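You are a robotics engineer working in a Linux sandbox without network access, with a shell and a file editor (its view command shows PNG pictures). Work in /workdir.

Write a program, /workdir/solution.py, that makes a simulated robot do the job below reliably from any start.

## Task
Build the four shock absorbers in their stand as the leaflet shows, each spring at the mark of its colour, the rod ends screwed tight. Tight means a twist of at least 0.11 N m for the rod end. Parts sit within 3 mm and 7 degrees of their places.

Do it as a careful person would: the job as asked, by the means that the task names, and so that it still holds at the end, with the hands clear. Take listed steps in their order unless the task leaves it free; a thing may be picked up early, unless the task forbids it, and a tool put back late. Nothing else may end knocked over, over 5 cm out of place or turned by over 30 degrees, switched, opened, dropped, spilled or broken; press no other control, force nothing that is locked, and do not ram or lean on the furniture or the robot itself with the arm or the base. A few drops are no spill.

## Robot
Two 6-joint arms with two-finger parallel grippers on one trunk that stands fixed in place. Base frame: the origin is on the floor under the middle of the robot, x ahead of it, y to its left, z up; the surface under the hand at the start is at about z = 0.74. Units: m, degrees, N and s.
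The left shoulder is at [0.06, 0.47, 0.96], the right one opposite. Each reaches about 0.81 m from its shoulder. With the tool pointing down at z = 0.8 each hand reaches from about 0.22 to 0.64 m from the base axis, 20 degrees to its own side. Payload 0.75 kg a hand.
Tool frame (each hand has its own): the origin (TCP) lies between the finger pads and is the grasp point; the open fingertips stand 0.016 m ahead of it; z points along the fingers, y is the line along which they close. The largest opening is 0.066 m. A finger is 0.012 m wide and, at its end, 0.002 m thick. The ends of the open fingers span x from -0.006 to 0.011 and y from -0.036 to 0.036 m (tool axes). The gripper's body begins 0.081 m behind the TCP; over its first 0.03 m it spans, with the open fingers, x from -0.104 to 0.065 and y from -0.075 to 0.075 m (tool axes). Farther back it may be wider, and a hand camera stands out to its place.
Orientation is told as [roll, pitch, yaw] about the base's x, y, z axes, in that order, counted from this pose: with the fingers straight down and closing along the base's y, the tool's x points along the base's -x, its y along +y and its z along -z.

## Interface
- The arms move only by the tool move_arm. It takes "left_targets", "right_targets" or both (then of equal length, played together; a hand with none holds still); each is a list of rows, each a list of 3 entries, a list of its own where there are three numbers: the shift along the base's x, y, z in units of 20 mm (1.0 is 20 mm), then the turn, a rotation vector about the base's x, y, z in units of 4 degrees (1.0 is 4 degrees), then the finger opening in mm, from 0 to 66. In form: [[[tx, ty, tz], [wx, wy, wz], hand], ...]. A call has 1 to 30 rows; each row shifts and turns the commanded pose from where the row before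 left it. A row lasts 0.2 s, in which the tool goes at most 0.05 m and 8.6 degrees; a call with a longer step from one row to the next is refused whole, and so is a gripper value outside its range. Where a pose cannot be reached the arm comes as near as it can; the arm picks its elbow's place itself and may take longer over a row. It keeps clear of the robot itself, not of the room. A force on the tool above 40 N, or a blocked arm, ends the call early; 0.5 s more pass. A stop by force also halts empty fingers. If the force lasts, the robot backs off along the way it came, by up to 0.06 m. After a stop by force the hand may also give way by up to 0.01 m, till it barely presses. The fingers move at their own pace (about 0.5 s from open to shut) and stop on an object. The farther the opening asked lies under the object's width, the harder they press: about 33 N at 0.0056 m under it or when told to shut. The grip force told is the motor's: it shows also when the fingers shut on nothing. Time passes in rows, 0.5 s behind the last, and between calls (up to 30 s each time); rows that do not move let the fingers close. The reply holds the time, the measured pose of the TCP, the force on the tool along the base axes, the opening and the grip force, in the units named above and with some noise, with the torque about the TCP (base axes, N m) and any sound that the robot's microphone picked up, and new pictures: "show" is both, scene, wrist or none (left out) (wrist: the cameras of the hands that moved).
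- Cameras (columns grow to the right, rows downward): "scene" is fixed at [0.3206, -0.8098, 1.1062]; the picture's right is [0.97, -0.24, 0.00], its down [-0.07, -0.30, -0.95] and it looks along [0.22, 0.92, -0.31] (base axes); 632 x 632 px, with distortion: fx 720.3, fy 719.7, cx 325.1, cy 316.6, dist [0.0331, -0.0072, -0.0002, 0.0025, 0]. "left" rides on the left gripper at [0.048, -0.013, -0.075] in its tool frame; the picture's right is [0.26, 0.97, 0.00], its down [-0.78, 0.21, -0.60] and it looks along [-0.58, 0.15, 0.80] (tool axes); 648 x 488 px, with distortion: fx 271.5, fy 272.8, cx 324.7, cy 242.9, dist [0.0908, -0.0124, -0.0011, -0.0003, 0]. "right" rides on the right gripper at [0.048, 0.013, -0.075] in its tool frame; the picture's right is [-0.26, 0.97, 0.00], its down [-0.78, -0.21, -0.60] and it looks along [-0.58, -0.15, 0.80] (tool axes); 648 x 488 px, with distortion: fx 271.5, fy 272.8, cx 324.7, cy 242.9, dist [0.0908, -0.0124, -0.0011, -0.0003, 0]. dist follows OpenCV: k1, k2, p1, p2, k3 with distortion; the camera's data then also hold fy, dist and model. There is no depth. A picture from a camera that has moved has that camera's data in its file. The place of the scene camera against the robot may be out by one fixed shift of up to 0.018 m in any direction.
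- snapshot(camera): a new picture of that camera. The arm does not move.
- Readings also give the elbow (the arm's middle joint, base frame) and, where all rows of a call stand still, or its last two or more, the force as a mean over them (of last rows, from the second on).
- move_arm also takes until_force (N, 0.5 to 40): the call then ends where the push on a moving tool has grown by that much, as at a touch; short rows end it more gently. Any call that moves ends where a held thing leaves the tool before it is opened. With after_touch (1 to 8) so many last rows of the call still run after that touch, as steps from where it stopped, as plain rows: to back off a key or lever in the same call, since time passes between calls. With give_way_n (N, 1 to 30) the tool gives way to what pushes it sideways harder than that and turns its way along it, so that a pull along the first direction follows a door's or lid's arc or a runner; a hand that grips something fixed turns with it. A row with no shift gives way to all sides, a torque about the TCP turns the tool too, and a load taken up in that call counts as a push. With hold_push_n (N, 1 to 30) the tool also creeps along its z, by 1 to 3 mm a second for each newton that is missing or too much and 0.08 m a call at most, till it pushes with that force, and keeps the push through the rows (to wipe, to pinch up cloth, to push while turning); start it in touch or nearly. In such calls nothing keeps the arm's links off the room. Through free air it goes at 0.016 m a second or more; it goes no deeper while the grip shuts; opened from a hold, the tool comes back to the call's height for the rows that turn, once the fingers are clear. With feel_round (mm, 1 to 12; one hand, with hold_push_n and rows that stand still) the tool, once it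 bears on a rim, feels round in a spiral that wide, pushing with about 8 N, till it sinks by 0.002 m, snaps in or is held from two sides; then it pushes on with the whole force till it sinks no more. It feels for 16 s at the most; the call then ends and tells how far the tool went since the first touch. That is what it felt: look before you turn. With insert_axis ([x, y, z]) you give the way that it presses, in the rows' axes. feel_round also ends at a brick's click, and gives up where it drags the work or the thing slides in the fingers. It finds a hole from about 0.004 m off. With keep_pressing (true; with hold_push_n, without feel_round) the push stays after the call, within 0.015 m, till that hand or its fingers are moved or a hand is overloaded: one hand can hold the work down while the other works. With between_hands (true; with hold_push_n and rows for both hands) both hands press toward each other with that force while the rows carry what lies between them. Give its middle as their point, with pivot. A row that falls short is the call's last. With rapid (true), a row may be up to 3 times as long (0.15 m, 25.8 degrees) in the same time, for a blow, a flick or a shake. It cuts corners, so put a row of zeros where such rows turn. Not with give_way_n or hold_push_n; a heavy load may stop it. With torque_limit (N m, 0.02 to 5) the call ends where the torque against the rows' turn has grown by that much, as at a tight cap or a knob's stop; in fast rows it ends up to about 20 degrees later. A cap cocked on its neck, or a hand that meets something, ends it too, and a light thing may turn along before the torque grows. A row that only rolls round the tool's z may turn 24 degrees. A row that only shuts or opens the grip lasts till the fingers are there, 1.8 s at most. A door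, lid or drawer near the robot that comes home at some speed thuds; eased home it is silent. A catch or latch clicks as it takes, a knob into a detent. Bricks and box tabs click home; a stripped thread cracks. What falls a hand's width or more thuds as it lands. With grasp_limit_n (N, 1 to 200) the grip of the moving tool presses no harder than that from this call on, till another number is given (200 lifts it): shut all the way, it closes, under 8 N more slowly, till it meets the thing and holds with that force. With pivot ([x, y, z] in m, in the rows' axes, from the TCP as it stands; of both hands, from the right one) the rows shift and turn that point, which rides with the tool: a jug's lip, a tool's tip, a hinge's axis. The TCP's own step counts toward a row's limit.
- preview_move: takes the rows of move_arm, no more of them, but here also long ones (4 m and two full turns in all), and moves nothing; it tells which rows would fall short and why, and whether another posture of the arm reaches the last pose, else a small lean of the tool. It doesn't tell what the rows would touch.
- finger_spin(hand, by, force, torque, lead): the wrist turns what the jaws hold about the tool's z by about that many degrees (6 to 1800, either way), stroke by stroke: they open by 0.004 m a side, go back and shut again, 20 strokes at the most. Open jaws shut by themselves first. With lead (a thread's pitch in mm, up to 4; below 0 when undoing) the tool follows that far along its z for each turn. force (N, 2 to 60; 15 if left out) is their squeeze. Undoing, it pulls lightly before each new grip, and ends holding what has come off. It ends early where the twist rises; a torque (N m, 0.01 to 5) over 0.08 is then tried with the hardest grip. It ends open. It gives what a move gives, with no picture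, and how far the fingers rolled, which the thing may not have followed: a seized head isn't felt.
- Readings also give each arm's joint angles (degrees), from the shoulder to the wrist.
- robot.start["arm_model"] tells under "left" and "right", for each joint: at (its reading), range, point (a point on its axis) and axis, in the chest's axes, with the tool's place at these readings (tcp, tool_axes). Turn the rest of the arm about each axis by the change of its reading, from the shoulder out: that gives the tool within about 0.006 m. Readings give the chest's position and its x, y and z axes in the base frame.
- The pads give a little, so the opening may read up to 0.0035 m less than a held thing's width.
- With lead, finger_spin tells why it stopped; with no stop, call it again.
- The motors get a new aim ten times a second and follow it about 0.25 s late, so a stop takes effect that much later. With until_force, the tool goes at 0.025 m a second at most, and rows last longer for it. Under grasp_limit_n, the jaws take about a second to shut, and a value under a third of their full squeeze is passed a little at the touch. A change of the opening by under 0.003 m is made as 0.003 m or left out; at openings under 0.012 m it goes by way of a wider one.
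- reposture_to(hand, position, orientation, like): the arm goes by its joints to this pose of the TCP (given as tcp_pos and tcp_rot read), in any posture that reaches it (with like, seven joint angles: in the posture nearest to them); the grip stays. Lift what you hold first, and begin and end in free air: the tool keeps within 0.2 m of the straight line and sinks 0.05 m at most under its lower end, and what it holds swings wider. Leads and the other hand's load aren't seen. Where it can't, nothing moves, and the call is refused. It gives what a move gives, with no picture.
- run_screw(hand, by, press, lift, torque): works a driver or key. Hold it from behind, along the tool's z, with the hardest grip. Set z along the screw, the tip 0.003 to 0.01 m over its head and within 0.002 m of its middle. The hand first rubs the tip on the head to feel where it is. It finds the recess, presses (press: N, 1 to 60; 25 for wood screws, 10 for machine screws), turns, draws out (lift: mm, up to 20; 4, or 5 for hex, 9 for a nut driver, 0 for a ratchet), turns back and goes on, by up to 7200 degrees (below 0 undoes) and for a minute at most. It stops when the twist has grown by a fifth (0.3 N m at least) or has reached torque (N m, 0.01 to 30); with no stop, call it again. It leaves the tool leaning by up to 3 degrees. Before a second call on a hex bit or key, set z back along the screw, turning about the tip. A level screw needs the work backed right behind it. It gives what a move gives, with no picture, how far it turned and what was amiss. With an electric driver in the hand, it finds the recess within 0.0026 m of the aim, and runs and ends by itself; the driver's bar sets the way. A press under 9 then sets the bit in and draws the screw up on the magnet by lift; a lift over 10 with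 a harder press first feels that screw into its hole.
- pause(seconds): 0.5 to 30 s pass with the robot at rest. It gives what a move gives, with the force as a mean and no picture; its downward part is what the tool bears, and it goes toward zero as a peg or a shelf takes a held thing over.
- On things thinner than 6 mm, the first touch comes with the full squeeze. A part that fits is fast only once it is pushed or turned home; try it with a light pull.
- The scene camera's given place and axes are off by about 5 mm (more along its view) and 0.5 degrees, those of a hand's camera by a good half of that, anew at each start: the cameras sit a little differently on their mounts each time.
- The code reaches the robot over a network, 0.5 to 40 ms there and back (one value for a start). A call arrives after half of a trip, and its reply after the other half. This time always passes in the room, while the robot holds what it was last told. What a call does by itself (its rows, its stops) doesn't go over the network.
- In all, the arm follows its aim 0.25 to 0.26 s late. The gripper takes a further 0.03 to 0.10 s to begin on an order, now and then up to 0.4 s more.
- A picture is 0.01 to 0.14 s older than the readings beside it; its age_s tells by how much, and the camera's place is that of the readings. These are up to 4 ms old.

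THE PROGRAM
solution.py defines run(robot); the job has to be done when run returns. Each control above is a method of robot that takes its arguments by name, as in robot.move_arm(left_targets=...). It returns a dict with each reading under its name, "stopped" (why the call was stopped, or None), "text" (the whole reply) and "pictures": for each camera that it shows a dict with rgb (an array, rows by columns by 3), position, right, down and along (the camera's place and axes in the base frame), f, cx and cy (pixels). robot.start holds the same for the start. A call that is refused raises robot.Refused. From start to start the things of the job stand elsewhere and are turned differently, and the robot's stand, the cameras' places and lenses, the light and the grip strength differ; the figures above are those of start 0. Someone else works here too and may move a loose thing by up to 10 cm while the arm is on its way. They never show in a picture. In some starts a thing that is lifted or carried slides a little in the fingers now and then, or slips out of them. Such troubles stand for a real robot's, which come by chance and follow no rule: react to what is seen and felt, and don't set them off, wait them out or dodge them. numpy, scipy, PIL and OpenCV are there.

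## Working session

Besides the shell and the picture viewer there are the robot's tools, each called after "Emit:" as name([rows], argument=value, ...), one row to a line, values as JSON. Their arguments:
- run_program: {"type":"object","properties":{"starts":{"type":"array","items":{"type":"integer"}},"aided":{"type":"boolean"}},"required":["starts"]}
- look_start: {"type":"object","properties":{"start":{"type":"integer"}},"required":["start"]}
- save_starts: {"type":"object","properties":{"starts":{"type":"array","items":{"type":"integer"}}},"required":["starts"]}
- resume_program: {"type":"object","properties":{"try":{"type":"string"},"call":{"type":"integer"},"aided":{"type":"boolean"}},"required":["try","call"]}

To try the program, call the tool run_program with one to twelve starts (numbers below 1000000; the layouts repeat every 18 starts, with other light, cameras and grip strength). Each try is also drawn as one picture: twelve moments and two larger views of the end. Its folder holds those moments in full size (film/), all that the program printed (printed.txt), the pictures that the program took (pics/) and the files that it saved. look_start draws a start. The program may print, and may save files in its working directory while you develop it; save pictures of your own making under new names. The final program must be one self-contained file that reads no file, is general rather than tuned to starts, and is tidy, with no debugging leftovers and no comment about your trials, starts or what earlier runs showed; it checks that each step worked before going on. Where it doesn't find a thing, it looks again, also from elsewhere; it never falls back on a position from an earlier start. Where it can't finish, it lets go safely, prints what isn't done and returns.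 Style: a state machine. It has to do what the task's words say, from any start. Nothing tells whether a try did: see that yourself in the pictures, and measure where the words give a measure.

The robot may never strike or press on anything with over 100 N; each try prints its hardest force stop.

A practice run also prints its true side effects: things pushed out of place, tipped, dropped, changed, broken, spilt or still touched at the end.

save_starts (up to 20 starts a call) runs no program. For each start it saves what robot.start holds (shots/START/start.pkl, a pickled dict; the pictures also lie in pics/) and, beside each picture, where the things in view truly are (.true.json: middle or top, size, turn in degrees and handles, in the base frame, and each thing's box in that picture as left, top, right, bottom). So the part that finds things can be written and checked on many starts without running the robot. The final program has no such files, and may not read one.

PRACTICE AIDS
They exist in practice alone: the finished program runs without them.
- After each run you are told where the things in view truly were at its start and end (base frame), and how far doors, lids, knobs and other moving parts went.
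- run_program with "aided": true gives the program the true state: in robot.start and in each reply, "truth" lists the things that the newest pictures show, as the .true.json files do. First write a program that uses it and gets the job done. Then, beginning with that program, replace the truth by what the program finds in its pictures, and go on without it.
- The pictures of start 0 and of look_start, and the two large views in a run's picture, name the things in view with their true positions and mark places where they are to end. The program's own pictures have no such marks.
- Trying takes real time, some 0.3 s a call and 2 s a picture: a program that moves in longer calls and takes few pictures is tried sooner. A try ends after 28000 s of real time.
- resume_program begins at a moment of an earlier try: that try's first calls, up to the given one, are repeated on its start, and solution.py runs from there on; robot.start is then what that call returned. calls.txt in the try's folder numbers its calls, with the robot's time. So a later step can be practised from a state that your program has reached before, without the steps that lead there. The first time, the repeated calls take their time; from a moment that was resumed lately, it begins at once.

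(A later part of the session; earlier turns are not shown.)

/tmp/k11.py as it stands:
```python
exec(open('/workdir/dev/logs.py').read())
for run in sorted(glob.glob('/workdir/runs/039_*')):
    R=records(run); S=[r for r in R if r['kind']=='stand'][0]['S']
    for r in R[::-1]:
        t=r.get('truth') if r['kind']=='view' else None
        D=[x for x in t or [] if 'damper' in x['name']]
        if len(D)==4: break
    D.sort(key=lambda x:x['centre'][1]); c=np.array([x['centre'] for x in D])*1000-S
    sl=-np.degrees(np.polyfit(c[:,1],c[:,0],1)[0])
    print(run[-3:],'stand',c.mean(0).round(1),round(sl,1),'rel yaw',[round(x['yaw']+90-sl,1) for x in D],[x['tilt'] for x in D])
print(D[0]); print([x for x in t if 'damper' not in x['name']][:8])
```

Emit:
run_program(starts=[360,361,362,363,365,367,368,370,371,373,374,376], aided=true)

```text
start 360: the program ran to its end; ended at 2165 s after 1282 calls; force stops 0; side effects: none; picture: runs/040_start360/film.png
truly, at the start (base frame, m): shock damper middle [0.489, 0.146, 0.766], turned -90.0 degrees; preload collar middle [0.389, 0.193, 0.753], turned -85.0 degrees; coil spring middle [0.572, -0.075, 0.778], turned -75.0 degrees; spring cup middle [0.386, 0.033, 0.756], turned 118.0 degrees; shock damper middle [0.489, 0.194, 0.766], turned -90.0 degrees; preload collar middle [0.561, 0.03, 0.753], turned 138.0 degrees; coil spring middle [0.552, -0.172, 0.778], turned -90.0 degrees; spring cup middle [0.354, -0.019, 0.756], turned -120.0 degrees; shock damper middle [0.489, 0.242, 0.766], turned -90.0 degrees; preload collar middle [0.393, 0.247, 0.753], turned 37.0 degrees; coil spring middle [0.552, -0.22, 0.778], turned -90.0 degrees; spring cup middle [0.622, -0.211, 0.756], turned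 -2.0 degrees; shock damper middle [0.489, 0.29, 0.766], turned -90.0 degrees; preload collar middle [0.372, 0.29, 0.753], turned -90.0 degrees; coil spring middle [0.525, -0.285, 0.778], turned 163.0 degrees; spring cup middle [0.478, -0.342, 0.747], turned -9.0 degrees
truly, at the end (base frame, m): shock damper middle [0.488, 0.083, 0.811], turned -95.0 degrees; preload collar middle [0.488, 0.084, 0.785], turned 154.0 degrees; coil spring middle [0.488, 0.083, 0.819], turned -147.0 degrees; spring cup middle [0.487, 0.035, 0.849], turned 112.0 degrees; shock damper middle [0.486, -0.06, 0.811], turned -94.0 degrees; preload collar middle [0.487, -0.012, 0.785], turned 87.0 degrees; coil spring middle [0.487, 0.035, 0.819], turned -94.0 degrees; spring cup middle [0.488, 0.083, 0.849], turned -24.0 degrees; shock damper middle [0.487, -0.012, 0.811], turned -92.0 degrees; preload collar middle [0.487, 0.035, 0.785], turned 128.0 degrees; coil spring middle [0.487, -0.012, 0.819], turned -149.0 degrees; spring cup middle [0.486, -0.061, 0.849], turned 4.0 degrees; shock damper middle [0.487, 0.035, 0.811], turned -94.0 degrees; preload collar middle [0.486, -0.061, 0.785], turned -110.0 degrees; coil spring middle [0.486, -0.06, 0.819], turned 97.0 degrees; spring cup middle [0.487, -0.012, 0.849], turned 29.0 degrees
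t2165 cpu110 [5, 5, 5, 5] tight 4

start 361: the program ran to its end; ended at 2138 s after 1263 calls; force stops 0; side effects: none; picture: runs/040_start361/film.png
truly, at the start (base frame, m): shock damper middle [0.489, 0.146, 0.766], turned -90.0 degrees; preload collar middle [0.588, -0.039, 0.753], turned -73.0 degrees; coil spring middle [0.589, -0.107, 0.778], turned -40.0 degrees; spring cup middle [0.352, -0.001, 0.756], turned 27.0 degrees; shock damper middle [0.489, 0.194, 0.766], turned -90.0 degrees; preload collar middle [0.377, 0.136, 0.753], turned -149.0 degrees; coil spring middle [0.53, -0.142, 0.778], turned -84.0 degrees; spring cup middle [0.37, 0.08, 0.756], turned 88.0 degrees; shock damper middle [0.489, 0.242, 0.766], turned -90.0 degrees; preload collar middle [0.372, 0.242, 0.753], turned -90.0 degrees; coil spring middle [0.58, -0.227, 0.778], turned 150.0 degrees; spring cup middle [0.495, -0.229, 0.756], turned -69.0 degrees; shock damper middle [0.489, 0.29, 0.766], turned -90.0 degrees; preload collar middle [0.41, 0.256, 0.753], turned 179.0 degrees; coil spring middle [0.595, -0.349, 0.769], turned -142.0 degrees; spring cup middle [0.333, -0.314, 0.747], turned 151.0 degrees
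truly, at the end (base frame, m): shock damper middle [0.494, 0.085, 0.811], turned -99.0 degrees; preload collar middle [0.482, -0.059, 0.785], turned -32.0 degrees; coil spring middle [0.494, 0.085, 0.819], turned -103.0 degrees; spring cup middle [0.494, 0.084, 0.849], turned 0.0 degrees; shock damper middle [0.482, -0.059, 0.811], turned -98.0 degrees; preload collar middle [0.494, 0.085, 0.785], turned -91.0 degrees; coil spring middle [0.489, 0.037, 0.819], turned -146.0 degrees; spring cup middle [0.485, -0.011, 0.849], turned -21.0 degrees; shock damper middle [0.49, 0.037, 0.811], turned -92.0 degrees; preload collar middle [0.486, -0.011, 0.785], turned -123.0 degrees; coil spring middle [0.485, -0.011, 0.819], turned 100.0 degrees; spring cup middle [0.482, -0.059, 0.849], turned -77.0 degrees; shock damper middle [0.486, -0.011, 0.811], turned -97.0 degrees; preload collar middle [0.489, 0.037, 0.785], turned 173.0 degrees; coil spring middle [0.482, -0.059, 0.819], turned 169.0 degrees; spring cup middle [0.489, 0.037, 0.849], turned 144.0 degrees
t2138 cpu128 [5, 5, 5, 5] tight 4 slid[0. 2.]

start 362: the program ran to its end; ended at 2015 s after 1202 calls; force stops 0; side effects: none; picture: runs/040_start362/film.png
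truly, at the start (base frame, m): shock damper middle [0.439, 0.146, 0.766], turned -90.0 degrees; preload collar middle [0.308, 0.012, 0.753], turned 11.0 degrees; coil spring middle [0.515, -0.042, 0.778], turned -107.0 degrees; spring cup middle [0.327, -0.094, 0.756], turned 4.0 degrees; shock damper middle [0.439, 0.194, 0.766], turned -90.0 degrees; preload collar middle [0.327, 0.116, 0.753], turned 14.0 degrees; coil spring middle [0.523, -0.102, 0.778], turned 124.0 degrees; spring cup middle [0.33, -0.135, 0.756], turned 120.0 degrees; shock damper middle [0.439, 0.242, 0.766], turned -90.0 degrees; preload collar middle [0.358, 0.246, 0.753], turned -42.0 degrees; coil spring middle [0.462, -0.21, 0.778], turned -129.0 degrees; spring cup middle [0.384, -0.225, 0.756], turned 57.0 degrees; shock damper middle [0.439, 0.29, 0.766], turned -90.0 degrees; preload collar middle [0.291, 0.271, 0.753], turned 79.0 degrees; coil spring middle [0.455, -0.313, 0.769], turned 5.0 degrees; spring cup middle [0.562, -0.313, 0.747], turned -42.0 degrees
truly, at the end (base frame, m): shock damper middle [0.437, 0.036, 0.811], turned -94.0 degrees; preload collar middle [0.437, 0.035, 0.785], turned 103.0 degrees; coil spring middle [0.437, 0.084, 0.819], turned 149.0 degrees; spring cup middle [0.437, 0.036, 0.849], turned 104.0 degrees; shock damper middle [0.437, -0.06, 0.811], turned -93.0 degrees; preload collar middle [0.437, -0.061, 0.785], turned -52.0 degrees; coil spring middle [0.437, 0.036, 0.819], turned 50.0 degrees; spring cup middle [0.437, 0.084, 0.849], turned -139.0 degrees; shock damper middle [0.437, -0.012, 0.811], turned -93.0 degrees; preload collar middle [0.437, -0.012, 0.785], turned -99.0 degrees; coil spring middle [0.437, -0.061, 0.819],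 turned -16.0 degrees; spring cup middle [0.437, -0.061, 0.849], turned -122.0 degrees; shock damper middle [0.438, 0.083, 0.811], turned -93.0 degrees; preload collar middle [0.437, 0.083, 0.785], turned -133.0 degrees; coil spring middle [0.437, -0.012, 0.819], turned -52.0 degrees; spring cup middle [0.437, -0.012, 0.849], turned -98.0 degrees
t2014 cpu111 [5, 5, 5, 5] tight 4

start 363: the program ran to its end; ended at 1970 s after 1155 calls; force stops 0; side effects: none; picture: runs/040_start363/film.png
truly, at the start (base frame, m): shock damper middle [0.439, 0.196, 0.766], turned -90.0 degrees; preload collar middle [0.528, -0.004, 0.753], turned -128.0 degrees; coil spring middle [0.459, -0.085, 0.778], turned 167.0 degrees; spring cup middle [0.324, 0.079, 0.756], turned 20.0 degrees; shock damper middle [0.439, 0.244, 0.766], turned -90.0 degrees; preload collar middle [0.292, 0.249, 0.753], turned -177.0 degrees; coil spring middle [0.525, -0.107, 0.778], turned -5.0 degrees; spring cup middle [0.367, 0.145, 0.756], turned -72.0 degrees; shock damper middle [0.439, 0.292, 0.766], turned -90.0 degrees; preload collar middle [0.322, 0.292, 0.753], turned -90.0 degrees; coil spring middle [0.502, -0.189, 0.778], turned 119.0 degrees; spring cup middle [0.422, -0.17, 0.756], turned -90.0 degrees; shock damper middle [0.439, 0.34, 0.766], turned -90.0 degrees; preload collar middle [0.292, 0.337, 0.753], turned 15.0 degrees; coil spring middle [0.456, -0.285, 0.769], turned -74.0 degrees; spring cup middle [0.371, -0.277, 0.747], turned -133.0 degrees
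truly, at the end (base frame, m): shock damper middle [0.437, 0.037, 0.811], turned -94.0 degrees; preload collar middle [0.437, 0.133, 0.785], turned -158.0 degrees; coil spring middle [0.437, 0.133, 0.819], turned -39.0 degrees; spring cup middle [0.437, 0.085, 0.849], turned -174.0 degrees; shock damper middle [0.437, -0.011, 0.811], turned -94.0 degrees; preload collar middle [0.437, 0.085, 0.785], turned -64.0 degrees; coil spring middle [0.437, 0.086, 0.819], turned 9.0 degrees; spring cup middle [0.437, 0.133, 0.849], turned -49.0 degrees; shock damper middle [0.437, 0.085, 0.811], turned -94.0 degrees; preload collar middle [0.437, 0.037, 0.785], turned 23.0 degrees; coil spring middle [0.437, 0.038, 0.819], turned 112.0 degrees; spring cup middle [0.437, -0.01, 0.849], turned -152.0 degrees; shock damper middle [0.437, 0.133, 0.811], turned -92.0 degrees; preload collar middle [0.437, -0.011, 0.785], turned 91.0 degrees; coil spring middle [0.437, -0.01, 0.819], turned -92.0 degrees; spring cup middle [0.437, 0.037, 0.849], turned -144.0 degrees
t1970 cpu116 [5, 5, 5, 5] tight 4

start 365: the program ran to its end; ended at 2172 s after 1286 calls; force stops 0; side effects: none; picture: runs/040_start365/film.png
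truly, at the start (base frame, m): shock damper middle [0.489, 0.146, 0.766], turned -90.0 degrees; preload collar middle [0.347, 0.011, 0.753], turned 39.0 degrees; coil spring middle [0.555, -0.007, 0.778], turned 174.0 degrees; spring cup middle [0.369, 0.075, 0.756], turned 42.0 degrees; shock damper middle [0.489, 0.194, 0.766], turned -90.0 degrees; preload collar middle [0.372, 0.194, 0.753], turned -90.0 degrees; coil spring middle [0.521, -0.145, 0.778], turned 30.0 degrees; spring cup middle [0.355, -0.053, 0.756], turned -42.0 degrees; shock damper middle [0.489, 0.242, 0.766], turned -90.0 degrees; preload collar middle [0.368, 0.281, 0.753], turned -87.0 degrees; coil spring middle [0.552, -0.22, 0.778], turned -90.0 degrees; spring cup middle [0.427, -0.246, 0.756], turned 126.0 degrees; shock damper middle [0.489, 0.29, 0.766], turned -90.0 degrees; preload collar middle [0.576, 0.257, 0.753], turned -65.0 degrees; coil spring middle [0.552, -0.268, 0.778], turned -90.0 degrees; spring cup middle [0.543, -0.355, 0.747], turned 20.0 degrees
truly, at the end (base frame, m): shock damper middle [0.489, 0.084, 0.811], turned -96.0 degrees; preload collar middle [0.483, -0.06, 0.785], turned 18.0 degrees; coil spring middle [0.487, 0.036, 0.819], turned -27.0 degrees; spring cup middle [0.485, -0.013, 0.849], turned -55.0 degrees; shock damper middle [0.487, 0.035, 0.811], turned -95.0 degrees; preload collar middle [0.488, 0.084, 0.785], turned -156.0 degrees; coil spring middle [0.489, 0.084, 0.819], turned -39.0 degrees; spring cup middle [0.487, 0.036, 0.849], turned 44.0 degrees; shock damper middle [0.483, -0.06, 0.811], turned -95.0 degrees; preload collar middle [0.486, 0.036, 0.785], turned 2.0 degrees; coil spring middle [0.484, -0.013, 0.819], turned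 -93.0 degrees; spring cup middle [0.489, 0.084, 0.849], turned -7.0 degrees; shock damper middle [0.485, -0.012, 0.811], turned -95.0 degrees; preload collar middle [0.485, -0.013, 0.785], turned -107.0 degrees; coil spring middle [0.483, -0.06, 0.819], turned -157.0 degrees; spring cup middle [0.483, -0.06, 0.849], turned -32.0 degrees
t2172 cpu127 [5, 5, 5, 5] tight 4 slid[-2.  0.]; slid[-0.  0.]

start 367: the program ran to its end; ended at 2042 s after 1159 calls; force stops 0; side effects: none; picture: runs/040_start367/film.png
truly, at the start (base frame, m): shock damper middle [0.439, 0.196, 0.766], turned -90.0 degrees; preload collar middle [0.326, 0.078, 0.753], turned 66.0 degrees; coil spring middle [0.527, -0.012, 0.778], turned 58.0 degrees; spring cup middle [0.34, 0.183, 0.756], turned 74.0 degrees; shock damper middle [0.439, 0.244, 0.766], turned -90.0 degrees; preload collar middle [0.526, 0.084, 0.753], turned 119.0 degrees; coil spring middle [0.462, -0.116, 0.778], turned -94.0 degrees; spring cup middle [0.351, -0.031, 0.756], turned -100.0 degrees; shock damper middle [0.439, 0.292, 0.766], turned -90.0 degrees; preload collar middle [0.299, 0.34, 0.753], turned -78.0 degrees; coil spring middle [0.539, -0.166, 0.778], turned -62.0 degrees; spring cup middle [0.459, -0.183, 0.756], turned 147.0 degrees; shock damper middle [0.439, 0.34, 0.766], turned -90.0 degrees; preload collar middle [0.339, 0.338, 0.753], turned 3.0 degrees; coil spring middle [0.562, -0.258, 0.769], turned 8.0 degrees; spring cup middle [0.372, -0.253, 0.75], turned -152.0 degrees
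truly, at the end (base frame, m): shock damper middle [0.437, 0.037, 0.811], turned -94.0 degrees; preload collar middle [0.437, -0.011, 0.785], turned 45.0 degrees; coil spring middle [0.437, 0.134, 0.819], turned -51.0 degrees; spring cup middle [0.437, 0.038, 0.849], turned -112.0 degrees; shock damper middle [0.437, -0.011, 0.811], turned -93.0 degrees; preload collar middle [0.437, 0.133, 0.785], turned 57.0 degrees; coil spring middle [0.437, 0.086, 0.819], turned -149.0 degrees; spring cup middle [0.437, 0.086, 0.849], turned 2.0 degrees; shock damper middle [0.437, 0.085, 0.811], turned -93.0 degrees; preload collar middle [0.437, 0.085, 0.785], turned 11.0 degrees; coil spring middle [0.437, -0.011, 0.819], turned -106.0 degrees; spring cup middle [0.437, -0.011, 0.849], turned 155.0 degrees; shock damper middle [0.437, 0.133, 0.811], turned -94.0 degrees; preload collar middle [0.437, 0.037, 0.785], turned -174.0 degrees; coil spring middle [0.437, 0.038, 0.819], turned 17.0 degrees; spring cup middle [0.437, 0.133, 0.849], turned -32.0 degrees
t2042 cpu144 [5, 5, 5, 5] tight 4 APPROACH:the rod end was not where it had been seen

start 368: the program ran to its end; ended at 2150 s after 1254 calls; force stops 0; side effects: none; picture: runs/040_start368/film.png
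truly, at the start (base frame, m): shock damper middle [0.489, 0.146, 0.766], turned -90.0 degrees; preload collar middle [0.566, 0.002, 0.753], turned -111.0 degrees; coil spring middle [0.51, -0.124, 0.778], turned -9.0 degrees; spring cup middle [0.37, 0.043, 0.756], turned -24.0 degrees; shock damper middle [0.489, 0.194, 0.766], turned -90.0 degrees; preload collar middle [0.362, 0.088, 0.753], turned 91.0 degrees; coil spring middle [0.583, -0.18, 0.778], turned -38.0 degrees; spring cup middle [0.565, -0.075, 0.756], turned 25.0 degrees; shock damper middle [0.489, 0.242, 0.766], turned -90.0 degrees; preload collar middle [0.372, 0.242, 0.753], turned -90.0 degrees; coil spring middle [0.583, -0.226, 0.778], turned -153.0 degrees; spring cup middle [0.444, -0.219, 0.756], turned 57.0 degrees; shock damper middle [0.489, 0.29, 0.766], turned -90.0 degrees; preload collar middle [0.372, 0.29, 0.753], turned -90.0 degrees; coil spring middle [0.523, -0.249, 0.778], turned -127.0 degrees; spring cup middle [0.524, -0.359, 0.747], turned -104.0 degrees
truly, at the end (base frame, m): shock damper middle [0.488, 0.083, 0.811], turned -96.0 degrees; preload collar middle [0.488, 0.083, 0.785], turned 169.0 degrees; coil spring middle [0.488, 0.084, 0.819], turned -81.0 degrees; spring cup middle [0.485, -0.012, 0.849], turned -143.0 degrees; shock damper middle [0.483, -0.06, 0.811], turned -95.0 degrees; preload collar middle [0.483, -0.06, 0.785], turned 11.0 degrees; coil spring middle [0.486, 0.036, 0.819], turned -95.0 degrees; spring cup middle [0.488, 0.084, 0.849], turned -8.0 degrees; shock damper middle [0.485, -0.012, 0.811], turned -96.0 degrees; preload collar middle [0.487, 0.036, 0.785], turned -91.0 degrees; coil spring middle [0.484, -0.012, 0.819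], turned 121.0 degrees; spring cup middle [0.487, 0.036, 0.849], turned 52.0 degrees; shock damper middle [0.487, 0.036, 0.811], turned -95.0 degrees; preload collar middle [0.484, -0.012, 0.785], turned -17.0 degrees; coil spring middle [0.483, -0.06, 0.819], turned -57.0 degrees; spring cup middle [0.483, -0.06, 0.849], turned -117.0 degrees
t2150 cpu124 [5, 5, 5, 5] tight 4 PICK:the part was lost; slid[-1.  1.]; slid[-1.  0.]

start 370: the program ran to its end; ended at 2024 s after 1174 calls; force stops 0; side effects: none; picture: runs/040_start370/film.png
truly, at the start (base frame, m): shock damper middle [0.439, 0.146, 0.766], turned -90.0 degrees; preload collar middle [0.329, -0.039, 0.753], turned -104.0 degrees; coil spring middle [0.54, -0.13, 0.778], turned -36.0 degrees; spring cup middle [0.312, -0.139, 0.756], turned 98.0 degrees; shock damper middle [0.439, 0.194, 0.766], turned -90.0 degrees; preload collar middle [0.364, 0.071, 0.753], turned 34.0 degrees; coil spring middle [0.496, -0.146, 0.778], turned -177.0 degrees; spring cup middle [0.307, 0.028, 0.756], turned 158.0 degrees; shock damper middle [0.439, 0.242, 0.766], turned -90.0 degrees; preload collar middle [0.322, 0.242, 0.753], turned -90.0 degrees; coil spring middle [0.46, -0.244, 0.778], turned -83.0 degrees; spring cup middle [0.309, -0.235, 0.756], turned -22.0 degrees; shock damper middle [0.439, 0.29, 0.766], turned -90.0 degrees; preload collar middle [0.343, 0.284, 0.753], turned -74.0 degrees; coil spring middle [0.562, -0.261, 0.778], turned 79.0 degrees; spring cup middle [0.424, -0.312, 0.747], turned 82.0 degrees
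truly, at the end (base frame, m): shock damper middle [0.438, 0.083, 0.811], turned -94.0 degrees; preload collar middle [0.436, -0.061, 0.785], turned -117.0 degrees; coil spring middle [0.437, 0.084, 0.819], turned -88.0 degrees; spring cup middle [0.437, 0.084, 0.849], turned 86.0 degrees; shock damper middle [0.436, -0.06, 0.811], turned -93.0 degrees; preload collar middle [0.438, 0.083, 0.785], turned -48.0 degrees; coil spring middle [0.437, 0.036, 0.819], turned -157.0 degrees; spring cup middle [0.437, -0.013, 0.849], turned -115.0 degrees; shock damper middle [0.437, 0.035, 0.811], turned -94.0 degrees; preload collar middle [0.437, 0.035, 0.785], turned -161.0 degrees; coil spring middle [0.436, -0.061, 0.819], turned -109.0 degrees; spring cup middle [0.437, 0.036, 0.849], turned -86.0 degrees; shock damper middle [0.437, -0.012, 0.811], turned -94.0 degrees; preload collar middle [0.437, -0.013, 0.785], turned 38.0 degrees; coil spring middle [0.436, -0.013, 0.819], turned 80.0 degrees; spring cup middle [0.436, -0.06, 0.849], turned 38.0 degrees
t2024 cpu143 [5, 5, 5, 5] tight 4 APPROACH:the cup was not where it had been seen; slid[-1. -0.]

start 371: the program ran to its end; ended at 2025 s after 1189 calls; force stops 0; side effects: none; picture: runs/040_start371/film.png
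truly, at the start (base frame, m): shock damper middle [0.439, 0.146, 0.766], turned -90.0 degrees; preload collar middle [0.302, 0.063, 0.753], turned 141.0 degrees; coil spring middle [0.523, -0.15, 0.778], turned 162.0 degrees; spring cup middle [0.536, 0.029, 0.756], turned -35.0 degrees; shock damper middle [0.439, 0.194, 0.766], turned -90.0 degrees; preload collar middle [0.353, -0.023, 0.753], turned 54.0 degrees; coil spring middle [0.453, -0.171, 0.778], turned -136.0 degrees; spring cup middle [0.392, -0.172, 0.756], turned -120.0 degrees; shock damper middle [0.439, 0.242, 0.766], turned -90.0 degrees; preload collar middle [0.322, 0.242, 0.753], turned -90.0 degrees; coil spring middle [0.502, -0.22, 0.778], turned -90.0 degrees; spring cup middle [0.547, -0.221, 0.756], turned -94.0 degrees; shock damper middle [0.439, 0.29, 0.766], turned -90.0 degrees; preload collar middle [0.295, 0.286, 0.753], turned 19.0 degrees; coil spring middle [0.415, -0.362, 0.769], turned -37.0 degrees; spring cup middle [0.328, -0.313, 0.747], turned 27.0 degrees
truly, at the end (base frame, m): shock damper middle [0.437, 0.035, 0.811], turned -94.0 degrees; preload collar middle [0.436, -0.061, 0.785], turned 69.0 degrees; coil spring middle [0.438, 0.084, 0.819], turned 51.0 degrees; spring cup middle [0.437, 0.083, 0.849], turned 16.0 degrees; shock damper middle [0.436, -0.061, 0.811], turned -93.0 degrees; preload collar middle [0.437, 0.083, 0.785], turned -34.0 degrees; coil spring middle [0.437, 0.036, 0.819], turned -60.0 degrees; spring cup middle [0.436, -0.061, 0.849], turned 86.0 degrees; shock damper middle [0.437, -0.012, 0.811], turned -93.0 degrees; preload collar middle [0.437, 0.036, 0.785], turned -162.0 degrees; coil spring middle [0.436, -0.013, 0.819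], turned -140.0 degrees; spring cup middle [0.437, 0.036, 0.849], turned -95.0 degrees; shock damper middle [0.438, 0.083, 0.811], turned -95.0 degrees; preload collar middle [0.436, -0.013, 0.785], turned 128.0 degrees; coil spring middle [0.436, -0.061, 0.819], turned -82.0 degrees; spring cup middle [0.437, -0.013, 0.849], turned -53.0 degrees
t2025 cpu109 [5, 5, 5, 5] tight 4 slid[-1.  0.]

start 373: the program ran to its end; ended at 2206 s after 1264 calls; force stops 0; side effects: none; picture: runs/040_start373/film.png
truly, at the start (base frame, m): shock damper middle [0.439, 0.146, 0.766], turned -90.0 degrees; preload collar middle [0.525, -0.012, 0.753], turned 28.0 degrees; coil spring middle [0.502, -0.124, 0.778], turned -90.0 degrees; spring cup middle [0.526, -0.065, 0.756], turned 95.0 degrees; shock damper middle [0.439, 0.194, 0.766], turned -90.0 degrees; preload collar middle [0.307, 0.105, 0.753], turned 47.0 degrees; coil spring middle [0.536, -0.174, 0.778], turned -128.0 degrees; spring cup middle [0.52, 0.054, 0.756], turned 31.0 degrees; shock damper middle [0.439, 0.242, 0.766], turned -90.0 degrees; preload collar middle [0.308, 0.242, 0.753], turned -13.0 degrees; coil spring middle [0.611, -0.231, 0.751], turned -85.0 degrees; spring cup middle [0.377, -0.209, 0.756], turned 41.0 degrees; shock damper middle [0.439, 0.29, 0.766], turned -90.0 degrees; preload collar middle [0.339, 0.288, 0.753], turned 0.0 degrees; coil spring middle [0.525, -0.322, 0.769], turned 21.0 degrees; spring cup middle [0.445, -0.313, 0.747], turned -36.0 degrees
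truly, at the end (base frame, m): shock damper middle [0.438, -0.013, 0.811], turned -95.0 degrees; preload collar middle [0.438, 0.035, 0.785], turned 26.0 degrees; coil spring middle [0.439, 0.036, 0.819], turned -112.0 degrees; spring cup middle [0.438, 0.036, 0.849], turned 13.0 degrees; shock damper middle [0.437, -0.061, 0.811], turned -95.0 degrees; preload collar middle [0.437, -0.061, 0.785], turned 27.0 degrees; coil spring middle [0.439, 0.084, 0.819], turned -171.0 degrees; spring cup middle [0.439, 0.084, 0.849], turned -11.0 degrees; shock damper middle [0.439, 0.083, 0.811], turned -95.0 degrees; preload collar middle [0.44, 0.083, 0.785], turned 151.0 degrees; coil spring middle [0.437, -0.013, 0.819], turned 44.0 degrees; spring cup middle [0.437, -0.013, 0.849], turned -128.0 degrees; shock damper middle [0.439, 0.035, 0.811], turned -95.0 degrees; preload collar middle [0.437, -0.013, 0.785], turned 91.0 degrees; coil spring middle [0.436, -0.061, 0.819], turned -47.0 degrees; spring cup middle [0.436, -0.06, 0.849], turned -98.0 degrees
t2206 cpu136 [5, 5, 5, 5] tight 4 PICK:the hand does not get to its place; PICK:the part was lost; APPROACH:the spring could not be reached; CHOOSE:parts were in the way; slid[ 1. -0.]

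start 374: the program ran to its end; ended at 2160 s after 1257 calls; force stops 0; side effects: none; picture: runs/040_start374/film.png
truly, at the start (base frame, m): shock damper middle [0.489, 0.146, 0.766], turned -90.0 degrees; preload collar middle [0.578, -0.003, 0.753], turned 4.0 degrees; coil spring middle [0.574, -0.056, 0.778], turned 22.0 degrees; spring cup middle [0.402, 0.061, 0.756], turned 31.0 degrees; shock damper middle [0.489, 0.194, 0.766], turned -90.0 degrees; preload collar middle [0.359, 0.123, 0.753], turned 149.0 degrees; coil spring middle [0.531, -0.121, 0.778], turned 17.0 degrees; spring cup middle [0.577, -0.137, 0.756], turned -130.0 degrees; shock damper middle [0.489, 0.242, 0.766], turned -90.0 degrees; preload collar middle [0.392, 0.24, 0.753], turned -23.0 degrees; coil spring middle [0.571, -0.239, 0.778], turned -72.0 degrees; spring cup middle [0.343, -0.215, 0.756], turned 85.0 degrees; shock damper middle [0.489, 0.29, 0.766], turned -90.0 degrees; preload collar middle [0.372, 0.29, 0.753], turned -90.0 degrees; coil spring middle [0.621, -0.269, 0.778], turned -135.0 degrees; spring cup middle [0.425, -0.258, 0.756], turned -23.0 degrees
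truly, at the end (base frame, m): shock damper middle [0.491, 0.084, 0.811], turned -97.0 degrees; preload collar middle [0.491, 0.084, 0.785], turned -162.0 degrees; coil spring middle [0.491, 0.085, 0.819], turned -51.0 degrees; spring cup middle [0.486, -0.012, 0.849], turned 9.0 degrees; shock damper middle [0.484, -0.06, 0.811], turned -94.0 degrees; preload collar middle [0.484, -0.06, 0.785], turned 128.0 degrees; coil spring middle [0.488, 0.036, 0.819], turned -1.0 degrees; spring cup middle [0.491, 0.084, 0.849], turned -151.0 degrees; shock damper middle [0.486, -0.012, 0.811], turned -96.0 degrees; preload collar middle [0.488, 0.036, 0.785], turned -29.0 degrees; coil spring middle [0.484, -0.06, 0.819], turned -89.0 degrees; spring cup middle [0.484, -0.06, 0.849], turned -8.0 degrees; shock damper middle [0.489, 0.036, 0.811], turned -96.0 degrees; preload collar middle [0.486, -0.012, 0.785], turned -15.0 degrees; coil spring middle [0.486, -0.012, 0.819], turned -132.0 degrees; spring cup middle [0.489, 0.036, 0.849], turned -123.0 degrees
t2160 cpu132 [5, 5, 5, 5] tight 4 APPROACH:the rod end could not be reached; slid[-0.  1.]

start 376: the program ran to its end; ended at 2033 s after 1165 calls; force stops 0; side effects: none; picture: runs/040_start376/film.png
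truly, at the start (base frame, m): shock damper middle [0.489, 0.196, 0.766], turned -90.0 degrees; preload collar middle [0.575, 0.183, 0.753], turned -110.0 degrees; coil spring middle [0.552, -0.074, 0.778], turned -90.0 degrees; spring cup middle [0.399, -0.028, 0.756], turned 47.0 degrees; shock damper middle [0.489, 0.244, 0.766], turned -90.0 degrees; preload collar middle [0.403, 0.136, 0.753], turned 27.0 degrees; coil spring middle [0.542, -0.14, 0.778], turned 90.0 degrees; spring cup middle [0.415, 0.092, 0.756], turned -69.0 degrees; shock damper middle [0.489, 0.292, 0.766], turned -90.0 degrees; preload collar middle [0.372, 0.292, 0.753], turned -90.0 degrees; coil spring middle [0.552, -0.192, 0.778], turned -73.0 degrees; spring cup middle [0.472, -0.17, 0.756], turned -90.0 degrees; shock damper middle [0.489, 0.34, 0.766], turned -90.0 degrees; preload collar middle [0.372, 0.34, 0.753], turned -90.0 degrees; coil spring middle [0.51, -0.32, 0.769], turned -138.0 degrees; spring cup middle [0.431, -0.358, 0.747], turned 45.0 degrees
truly, at the end (base frame, m): shock damper middle [0.488, 0.086, 0.811], turned -93.0 degrees; preload collar middle [0.487, 0.037, 0.785], turned -23.0 degrees; coil spring middle [0.488, 0.134, 0.819], turned -84.0 degrees; spring cup middle [0.488, 0.085, 0.849], turned 65.0 degrees; shock damper middle [0.488, -0.01, 0.811], turned -93.0 degrees; preload collar middle [0.488, 0.133, 0.785], turned 23.0 degrees; coil spring middle [0.488, 0.086, 0.819], turned 38.0 degrees; spring cup middle [0.488, 0.037, 0.849], turned -165.0 degrees; shock damper middle [0.488, 0.133, 0.811], turned -94.0 degrees; preload collar middle [0.487, -0.01, 0.785], turned -125.0 degrees; coil spring middle [0.488, 0.038, 0.819], turned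 -135.0 degrees; spring cup middle [0.488, 0.134, 0.849], turned -97.0 degrees; shock damper middle [0.488, 0.037, 0.811], turned -94.0 degrees; preload collar middle [0.488, 0.086, 0.785], turned -86.0 degrees; coil spring middle [0.487, -0.01, 0.819], turned -173.0 degrees; spring cup middle [0.488, -0.01, 0.849], turned 87.0 degrees
t2033 cpu121 [5, 5, 5, 5] tight 4 APPROACH:the collar was not where it had been seen
```

```bash
cd /workdir && export OMP_NUM_THREADS=1 OPENBLAS_NUM_THREADS=1; cat dev/ramps.py; python dev/ramps.py 040 2>&1 | cut -c1-220 | tail -60; python /tmp/k11.py 040 2>&1 | tail -20 | cut -c1-200
```

```text
import sys, glob, re, numpy as np
np.set_printoptions(suppress=True,linewidth=200)
rows=[]
for f in sorted(glob.glob('/workdir/runs/%s_start*/trace.txt'%sys.argv[1]), key=lambda f:int(re.findall(r'start(\d+)',f)[0])):
    s=re.findall(r'start(\d+)',f)[0]; A=[];T=[];last=0; spin=[]
    for l in open(f):
        if l.startswith('  posture'): A=[];T=[];spin=[]; name=l.split()[1]; tilt=l.split()[-1]
        if l.startswith('  spin'):
            last=int(l.split()[1]); m=re.search(r': (-?\d+) w',l); spin.append(int(m[1]) if m else np.nan)
        if l.startswith('  wrench'):
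            end=int(l.split()[1]); t=[int(x) for x in re.search(r': ([-\d ]+) w',l)[1].split()]
            A+=list(np.linspace(last,end,len(t)+1)[1:]); T+=t; last=end
            if 'TIGHT' in l:
                a,t=np.array(A),np.array(T,float); best=None
                for a0 in np.arange(2040,2300,5):
                    b=np.mean(t-0.18*np.maximum(a-a0,0)); e=np.std(t-0.18*np.maximum(a-a0,0))+(abs(b)/12)**2
                    if best is None or e<best[0]: best=(e,a0,b)
                m3=np.convolve(t,np.ones(3)/3,'valid'); k=a[2:][np.argmax(m3>19.5)]
                sl=np.polyfit(a[a>best[1]+10],t[a>best[1]+10],1)[0]
                rows.append((best[1],best[2],best[0],k-best[1],a[-1]-best[1],t[:3].mean(),sl,np.nanmean(spin)))
                if '-a' in sys.argv: print(s,name,tilt,np.round(rows[-1],2))
rows=np.array(rows); print('onset base noise past@.195 past@end first3 slope spin'); print(np.percentile(rows,[0,10,50,90,100],axis=0).round(2))
onset base noise past@.195 past@end first3 slope spin
[[2110.     -4.64    1.17  -30.88   86.     -5.67    0.12    1.33]
 [2133.5    -2.11    1.93  102.6   111.     -3.4     0.13    2.75]
 [2160.      0.56    2.62  124.    124.5     0.      0.17    4.92]
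 [2181.5     3.25    3.37  141.    141.      2.97    0.2     7.15]
 [2195.      5.83    4.53  172.    172.      8.      0.23    8.83]]
182 stand [ 0.9  0.5 62. ] -0.4 rel yaw [np.float64(-2.6), np.float64(-1.6), np.float64(-3.6), np.float64(-2.6)] [0, 0, 0, 0]
184 stand [-0.4  0.  62. ] -2.4 rel yaw [np.float64(-1.6), np.float64(-1.6), np.float64(-2.6), np.float64(-3.6)] [0, 0, 0, 0]
185 stand [-0.4  0.  62. ] -1.7 rel yaw [np.float64(-3.3), np.float64(-4.3), np.float64(-3.3), np.float64(-4.3)] [0, 0, 0, 0]
186 stand [-0.1  0.5 62. ] -0.8 rel yaw [np.float64(-3.2), np.float64(-2.2), np.float64(-3.2), np.float64(-4.2)] [0, 0, 0, 0]
188 stand [ 0.1  0.  62. ] -1.2 rel yaw [np.float64(-1.8), np.float64(-2.8), np.float64(-2.8), np.float64(-1.8)] [0, 0, 0, 0]
189 stand [-1.6  0.  62. ] -2.7 rel yaw [np.float64(-3.3), np.float64(-3.3), np.float64(-2.3), np.float64(-4.3)] [0, 0, 0, 0]
191 stand [ 0.9  0.  62. ] -0.4 rel yaw [np.float64(-1.6), np.float64(-3.6), np.float64(-3.6), np.float64(-3.6)] [0, 0, 0, 0]
192 stand [ 0.6  0.  62. ] -0.7 rel yaw [np.float64(-3.3), np.float64(-3.3), np.float64(-3.3), np.float64(-2.3)] [0, 0, 0, 0]
194 stand [ 0.9  0.  62. ] -0.1 rel yaw [np.float64(-3.9), np.float64(-2.9), np.float64(0.1), np.float64(-3.9)] [0, 0, 0, 0]
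195 stand [-0.6  1.5 62. ] -5.2 rel yaw [np.float64(-3.8), np.float64(-1.8), np.float64(-3.8), np.float64(-0.8)] [0, 0, 0, 0]
196 stand [ 0.4  0.  62. ] -0.4 rel yaw [np.float64(-1.6), np.float64(-1.6), np.float64(-3.6), np.float64(-2.6)] [0, 0, 0, 0]
197 stand [ 1.4  0.5 62. ] -2.0 rel yaw [np.float64(-2.0), np.float64(-3.0), np.float64(-1.0), np.float64(-4.0)] [0, 0, 0, 0]
{'name': 'shock damper', 'centre': [0.485, -0.06, 0.811], 'size': [0.024, 0.024, 0.105], 'yaw': -94.0, 'tilt': 0, 'foot_top_z': [0.759, 0.864]}
[{'name': 'preload collar', 'centre': [0.485, -0.06, 0.785], 'size': [0.024, 0.024, 0.009], 'yaw': -155.0, 'tilt': 0, 'foot_top_z': [0.781, 0.79]}, {'name': 'coil spring', 'centre': [0.49, 0.084, 0.81
```

View /workdir/runs/040_start361/film.png

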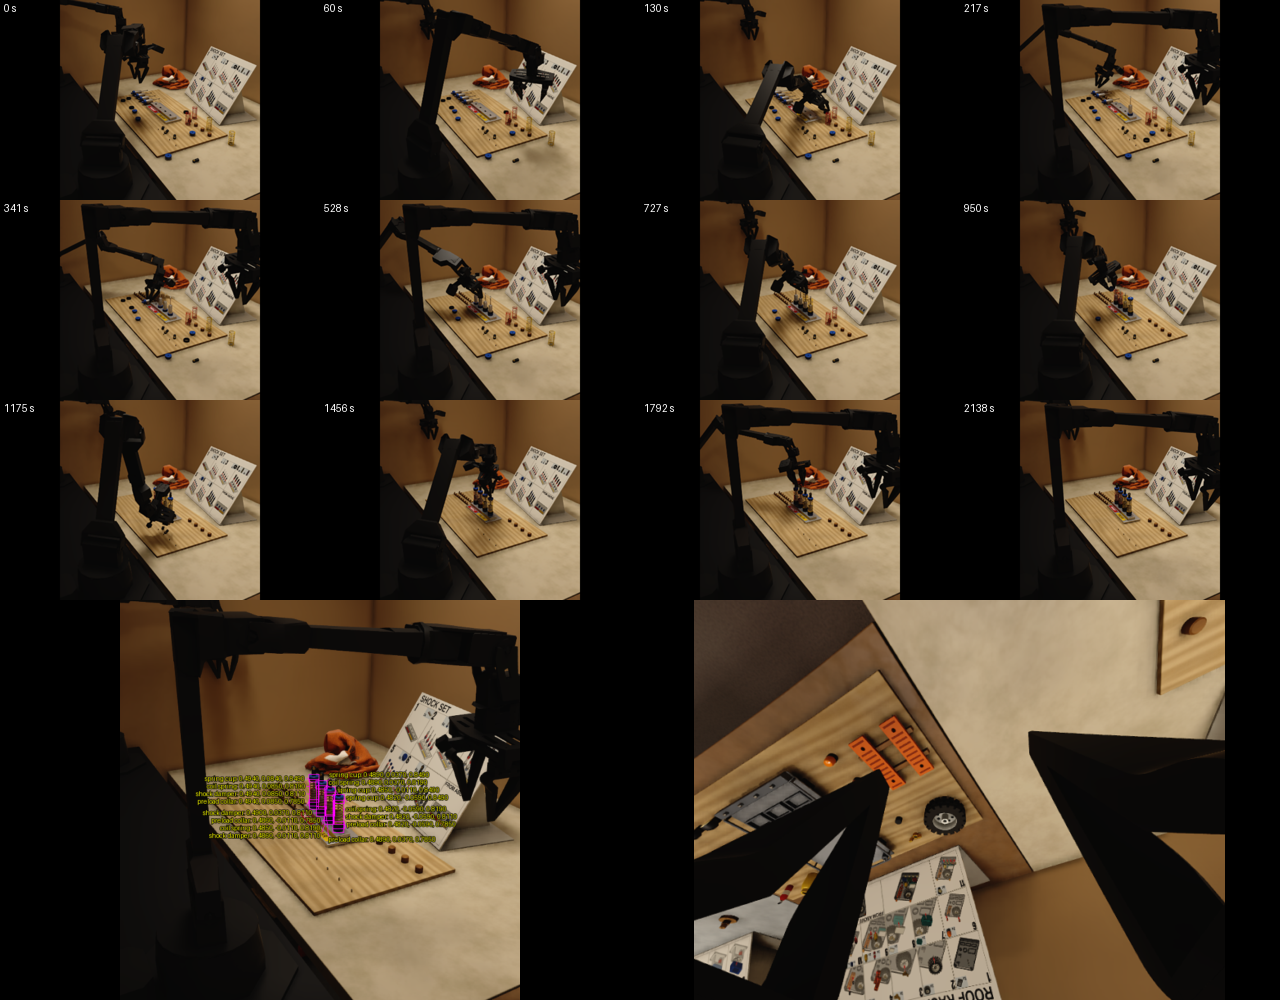

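```bash
cd /workdir && export OMP_NUM_THREADS=1 OPENBLAS_NUM_THREADS=1 && cat src/75_screw.py; python dev/ramps.py 040 -a 2>&1 | cut -c1-100 | head -48; grep -A14 "^TIGHTEN" runs/040_start361/trace.txt | grep -v "^--" | cut -c1-230 | grep "wrench\|SLID\|TIGHTEN"
```

```text
# ---------------------------------------------------------------- screwing

EYE_HEIGHT = 18.0
EYE_IN_TOOL = np.array([0.0, 0.0, 11.4])
THREAD_PITCH, THREAD_ANGLE = 0.75, 2150.0
FREE_ANGLE, MOST_ANGLE = 2090.0, 3000.0
FORK, LIGHT_PINCH = 25.0, 9.0
NARROWEST_RIM, NARROWEST_FLATS = 10.2, 4.5
SWING, WRENCH_STEP = 45.0, 11.5
SEATING_TORQUE, PRISING_TORQUE, TIGHT_TORQUE = 0.17, 0.15, 0.195


class Screwing:
    """Turns a rod end by its eye, with a tool that leans as far as the arm's reach demands.

    While the thread runs free, the last joint alone spins it in half turns with a light pinch. A hard pinch with
    leaning jaws would push the stand away, so it is tightened in quarter turns about the rod's own axis.
    The torques are those at the wrist, with a margin for its friction.
    """

    def __init__(self, arms, slot, first_yaw):
        self.slot, self.first_yaw = slot, first_yaw
        self.turned = 0.0
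        self.torques = collections.deque([0.0], 3)
        self.tight = False
        self.arm = min(arms, key=lambda arm: length(self.eye - arm.model.shoulder))
        self.spin_tilt, self.wrench_tilt = self.least_tilt(np.zeros(1)), self.least_tilt(np.array([-SWING, SWING + 5]))

    @property
    def eye(self):
        return np.array([0, self.slot, ROD_END.seat + EYE_HEIGHT - THREAD_PITCH * min(self.turned, THREAD_ANGLE) / 360])

    @property
    def heading(self):
        return yaw_of(self.eye - self.arm.model.shoulder)

    @property
    def free(self):
        return self.turned < FREE_ANGLE - 10 and self.torques[-1] < SEATING_TORQUE

    def on_eye(self, swing, tilt):
        """The tool's pose with its axis through the eye and its jaws upright, swung about the rod."""
        return shift(*self.eye) @ hanging(self.heading + swing, tilt) @ shift(*-EYE_IN_TOOL)

    def least_tilt(self, swings):
        """The tilt that keeps the elbow bent at these swings."""
        return next((tilt for tilt in range(45)
                     if (self.arm.model.joints(self.on_eye(swings, tilt))[:, 2] > 62 - 0.75 * tilt).all()), 45)

    # ------------------------------------------------------------ spinning

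    @property
    def angle(self):
        return self.arm.sign * self.arm.command[5]

    @property
    def posture(self):
        return np.r_[self.arm.model.joints(self.on_eye(0, self.spin_tilt))[:5], self.arm.joints[5]]

    @property
    def spin_start(self):
        """The tool's pose in which the jaws close on the rim of the eye."""
        tools = self.arm.model.tool(np.c_[np.tile(self.posture[:5], (180, 1)), np.arange(-90.0, 90)])
        return tools[np.argmin(abs(unit(tools[:, :2, 1]) @ rz(self.first_yaw - self.turned)[:2, 0]))]

    def pinch(self):
        """Centre the fork if need be and shut it; where it meets the eye's flats, try a quarter turn off."""
        arm = self.arm
        for _ in range(3):
            goal = arm.model.tool(self.posture)
            error = carry(arm.tool, EYE_IN_TOOL) - carry(goal, EYE_IN_TOOL)
            if length(error[:2]) > 2.5 or not -4 < error[2] < 2.5:
                arm.descend(goal, 6, EYE_IN_TOOL)
            arm.grip(LIGHT_PINCH, 200)
            if arm.opening > NARROWEST_RIM:
                return
            self.go_back(90 if self.angle > -60 else -90)
        raise Blocked("the rod end's eye could not be gripped")

    def go_back(self, degrees):
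        """Let go, steer against the arm's creep, and roll back."""
        arm, posture = self.arm, self.posture
        angle = arm.command[5]
        arm.grip(FORK)
        command = arm.resting_command(posture) + np.clip(2 * (posture - arm.joints), -0.8 * FRICTION, 0.8 * FRICTION)
        arm.resync(np.r_[command[:5], angle])
        arm.roll(-degrees)

    def spin(self):
        """One stroke on the free thread; it ends with the fork open."""
        self.pinch()
        degrees = min(90 - self.angle, FREE_ANGLE - self.turned)
        self.turned += degrees
        self.arm.roll(degrees, rest=1)
        self.torques.append(self.arm.torque)
        if self.free:
            self.go_back(180)
        else:
            self.arm.grip(FORK)

    # ------------------------------------------------------------ tightening

    @property
    def first_swing(self):
        """The swing at which the jaws meet the eye squarely, on its rim or on its flats."""
        return (self.first_yaw - self.turned - self.heading + SWING - 10) % 90 - SWING + 10

    @property
    def wrench_start(self):
        return self.on_eye(self.first_swing, self.wrench_tilt)

    def arc(self, first, last, count):
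        return self.arm.model.joints(self.on_eye(np.linspace(first, last, count), self.wrench_tilt))

    def turn(self, first, last):
        self.turned += first - last
        self.arm.follow(self.arc(first, last, 3)[1:], rest=1, gain=0)
        self.torques.append(self.arm.torque)

    def wrench(self):
        """One stroke with the hardest grip, in small steps till the rod end is tight; it ends with the fork open.

        Where the eye begins to prise the jaws apart, less torque will do, since a slip could loosen it again.
        """
        arm, first = self.arm, self.first_swing
        arm.grip(0, 200)
        pinched = arm.opening
        if pinched < NARROWEST_FLATS:
            raise Blocked("the rod end's eye could not be gripped")
        swings = np.linspace(first, -SWING, int((first + SWING) / WRENCH_STEP) + 2)
        for before, swing in zip(swings, swings[1:]):
            self.turn(before, swing)
            self.tight = np.mean(self.torques) > (PRISING_TORQUE if arm.opening > pinched + 0.8 else TIGHT_TORQUE)
            if self.tight:
                break
        arm.grip(FORK)
        if not self.tight:
            arm.follow(arm.paced(self.arc(-SWING, self.first_swing, 46)), gain=0)
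            arm.descend(self.wrench_start, 4, EYE_IN_TOOL)

360 right 18 [2145.     -0.47    2.25  132.    132.      0.67    0.21    4.58]
360 right 28 [2195.     -0.72    4.53  139.    139.     -4.33    0.13    7.  ]
360 left 21 [2185.      1.15    3.2   117.    117.      1.33    0.23    6.5 ]
360 left 12 [2155.      0.74    1.17  123.    123.      1.      0.17    4.33]
361 right 15 [2150.     -1.78    2.36  -30.    133.     -2.33    0.14    2.15]
361 right 25 [2190.     -2.21    2.96  140.    140.     -5.      0.15    8.77]
361 left 22 [2175.     -1.62    4.24  161.    161.     -1.      0.13    6.17]
361 left 13 [2165.     -0.43    2.48  133.    133.      2.      0.17    4.67]
362 right 5 [2120.      0.68    2.81  141.    141.      1.      0.12    4.83]
362 right 14 [2150.     -2.07    2.49  135.    135.     -3.      0.19    6.54]
362 left 10 [2180.      2.85    2.76   97.     97.     -0.33    0.23    3.75]
362 left 2 [2160.      0.17    2.7   129.    129.      0.67    0.15    2.08]
363 right 18 [2110.     -3.03    2.89  138.    138.      0.      0.16    6.08]
363 left 11 [2165.     -0.03    2.88  126.    126.     -0.67    0.17    6.25]
363 left 2 [2170.      3.23    2.12  116.    116.      2.67    0.16    4.  ]
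363 left 0 [2160.      5.83    3.25  111.    111.      8.      0.12    4.25]
365 right 17 [2170.      0.6     3.37  119.    119.      1.      0.2     6.23]
365 right 27 [2170.     -4.64    3.05  172.    172.     -4.67    0.15    6.15]
365 left 20 [2175.      2.89    3.22  114.    114.      2.67    0.19    7.5 ]
365 left 12 [2140.     -1.73    2.05  130.    130.     -2.33    0.19    5.08]
367 right 16 [2130.      0.23    2.76  141.    141.      0.67    0.15    4.92]
367 left 10 [2150.     -0.68    1.91  134.    134.     -1.33    0.16    6.83]
367 left 1 [2150.      3.28    3.34  120.    120.      1.      0.17    1.33]
367 left 0 [2170.      5.28    2.65   96.     96.      5.33    0.19    4.08]
368 right 16 [2150.      1.79    1.98  128.    128.      1.33    0.18    4.  ]
368 right 26 [2160.     -3.36    3.38  152.    152.     -5.67    0.14    3.46]
368 left 20 [2180.     -0.95    2.83  120.    120.     -2.33    0.2     7.67]
368 left 11 [2170.     -0.05    2.46  131.    131.     -0.33    0.16    4.83]
370 right 8 [2135.      1.68    1.94  124.    124.      1.67    0.17    7.54]
370 right 17 [2160.      0.73    3.72  116.    116.     -1.67    0.16    6.23]
370 left 11 [2170.      2.73    2.58  117.    117.      2.67    0.13    3.92]
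370 left 3 [2145.      1.08    2.33  122.    122.      0.33    0.18    4.67]
371 right 6 [2140.      4.25    3.01  124.    124.      5.33    0.14    5.42]
371 right 16 [2145.     -3.57    1.94  155.    155.     -4.33    0.15    4.92]
371 left 10 [2160.     -0.59    1.85  128.    128.     -1.67    0.16    5.83]
371 left 1 [2160.      2.13    2.38  105.    105.      0.67    0.21    2.75]
373 right 8 [2125.      5.77    2.14   86.     86.      6.33    0.2     6.54]
373 right 17 [2165.      0.01    2.55  140.    140.     -1.      0.14    5.08]
373 left 11 [2185.      2.19    2.5   125.    125.      0.      0.15    6.08]
373 left 3 [2155.      1.92    3.21  -30.88  116.      3.67    0.15    2.75]
374 right 16 [2130.     -0.83    1.54  122.    122.     -1.      0.19    2.46]
374 right 26 [2175.     -1.35    3.29  137.    137.     -2.67    0.16    5.69]
374 left 19 [2185.      0.52    2.98  123.    123.     -0.33    0.17    8.83]
374 left 11 [2170.      1.2     2.49  111.    111.      0.33    0.22    4.17]
376 right 25 [2155.      0.03    2.56  124.    124.     -1.67    0.19    6.85]
376 left 21 [2165.      0.9     3.88  122.    122.      0.      0.2     3.08]
376 left 12 [2165.      0.65    2.52  119.    119.     -1.33    0.2     3.83]
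376 left 4 [2150.      1.06    1.75  129.    129.     -0.33    0.16    3.31]
TIGHTEN n774 t1475
  wrench 2160 [-0.5 -0.1 -0.4] w10.7: -4 -1 -2 -2 -0 -3 1 w10.7 f32 [-0.8  0.3 -0.4] true [0.6 0.  1. ] t0 y-95.0 
  wrench 2250 [-0.  -1.   0.1] w6.0: 8 7 5 9 8 10 10 19 w6.0 f33 [-0.6  1.  -0. ] true [0.6 1.  1. ] t0 y-97.0 
  wrench 2283 [0.2 0.1 0.5] w11.0: 16 21 21 w11.0 f33 [-0.9  0.7  0.6] true [0.6 1.  1. ] t1 y-97.0 TIGHT
TIGHTEN n932 t1684
  wrench 2150 [-0.4 -1.2 -0. ] w11.0: -7 -5 -3 -2 1 -5 w11.0 f33 [-0.9  0.4 -0.1] true [1.6 1.  1. ] t0 y-94.0 
  wrench 2240 [0.  0.  0.5] w6.0: 1 -1 1 -4 6 3 8 6 w5.7 f33 [0.1 0.4 0.6] true [0.6 1.  0. ] t0 y-96.0 
  wrench 2330 [ 0.1 -0.1  0.3] w11.0: 9 14 9 11 14 21 18 26 w11.0 f33 [-0.4  1.5  0.1] true [0.6 1.  1. ] t1 y-99.0 TIGHT
TIGHTEN n1073 t1878
  wrench 2168 [ 1.6  0.3 -1.7] w6.0: -1 -3 1 -3 -2 -4 -2 w5.7 f33 [ 1.  -0.4 -0.5] true [1.6 1.  2. ] t0 y-95.0 
  wrench 2258 [-0.5  1.3 -0.2] w11.0: 2 -1 3 6 22 9 11 18 w11.0 f34 [ 1.3 -0.1 -0.1] true [1.6 0.  1. ] t1 y-97.0 
  wrench 2336 [-0.2  1.1 -1.8] w6.0: 17 20 15 19 16 23 22 w6.0 f33 [ 2.9  3.2 -1. ] true [3.6 2.  1. ] t0 y-104.0 TIGHT
  STAND SLID [0.5 2.1] -4.9
TIGHTEN n1205 t2057
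  wrench 2174 [ 0.2  0.6 -0.1] w5.7: 5 -0 1 -4 -4 -0 -0 4 w5.7 f33 [0.4 0.2 0.1] true [7.6 2.  1. ] t0 y-100.0 
  wrench 2264 [ 0.1  0.1 -0.8] w10.7: 5 5 9 8 10 12 14 12 w10.7 f33 [ 1.1  2.1 -0.3] true [7.6 2.  1. ] t1 y-102.0 
  wrench 2298 [ 0.1  0.7 -0.2] w6.0: 21 24 23 w6.0 f33 [0.8 0.9 0.1] true [7.6 2.  1. ] t1 y-103.0 TIGHT
```

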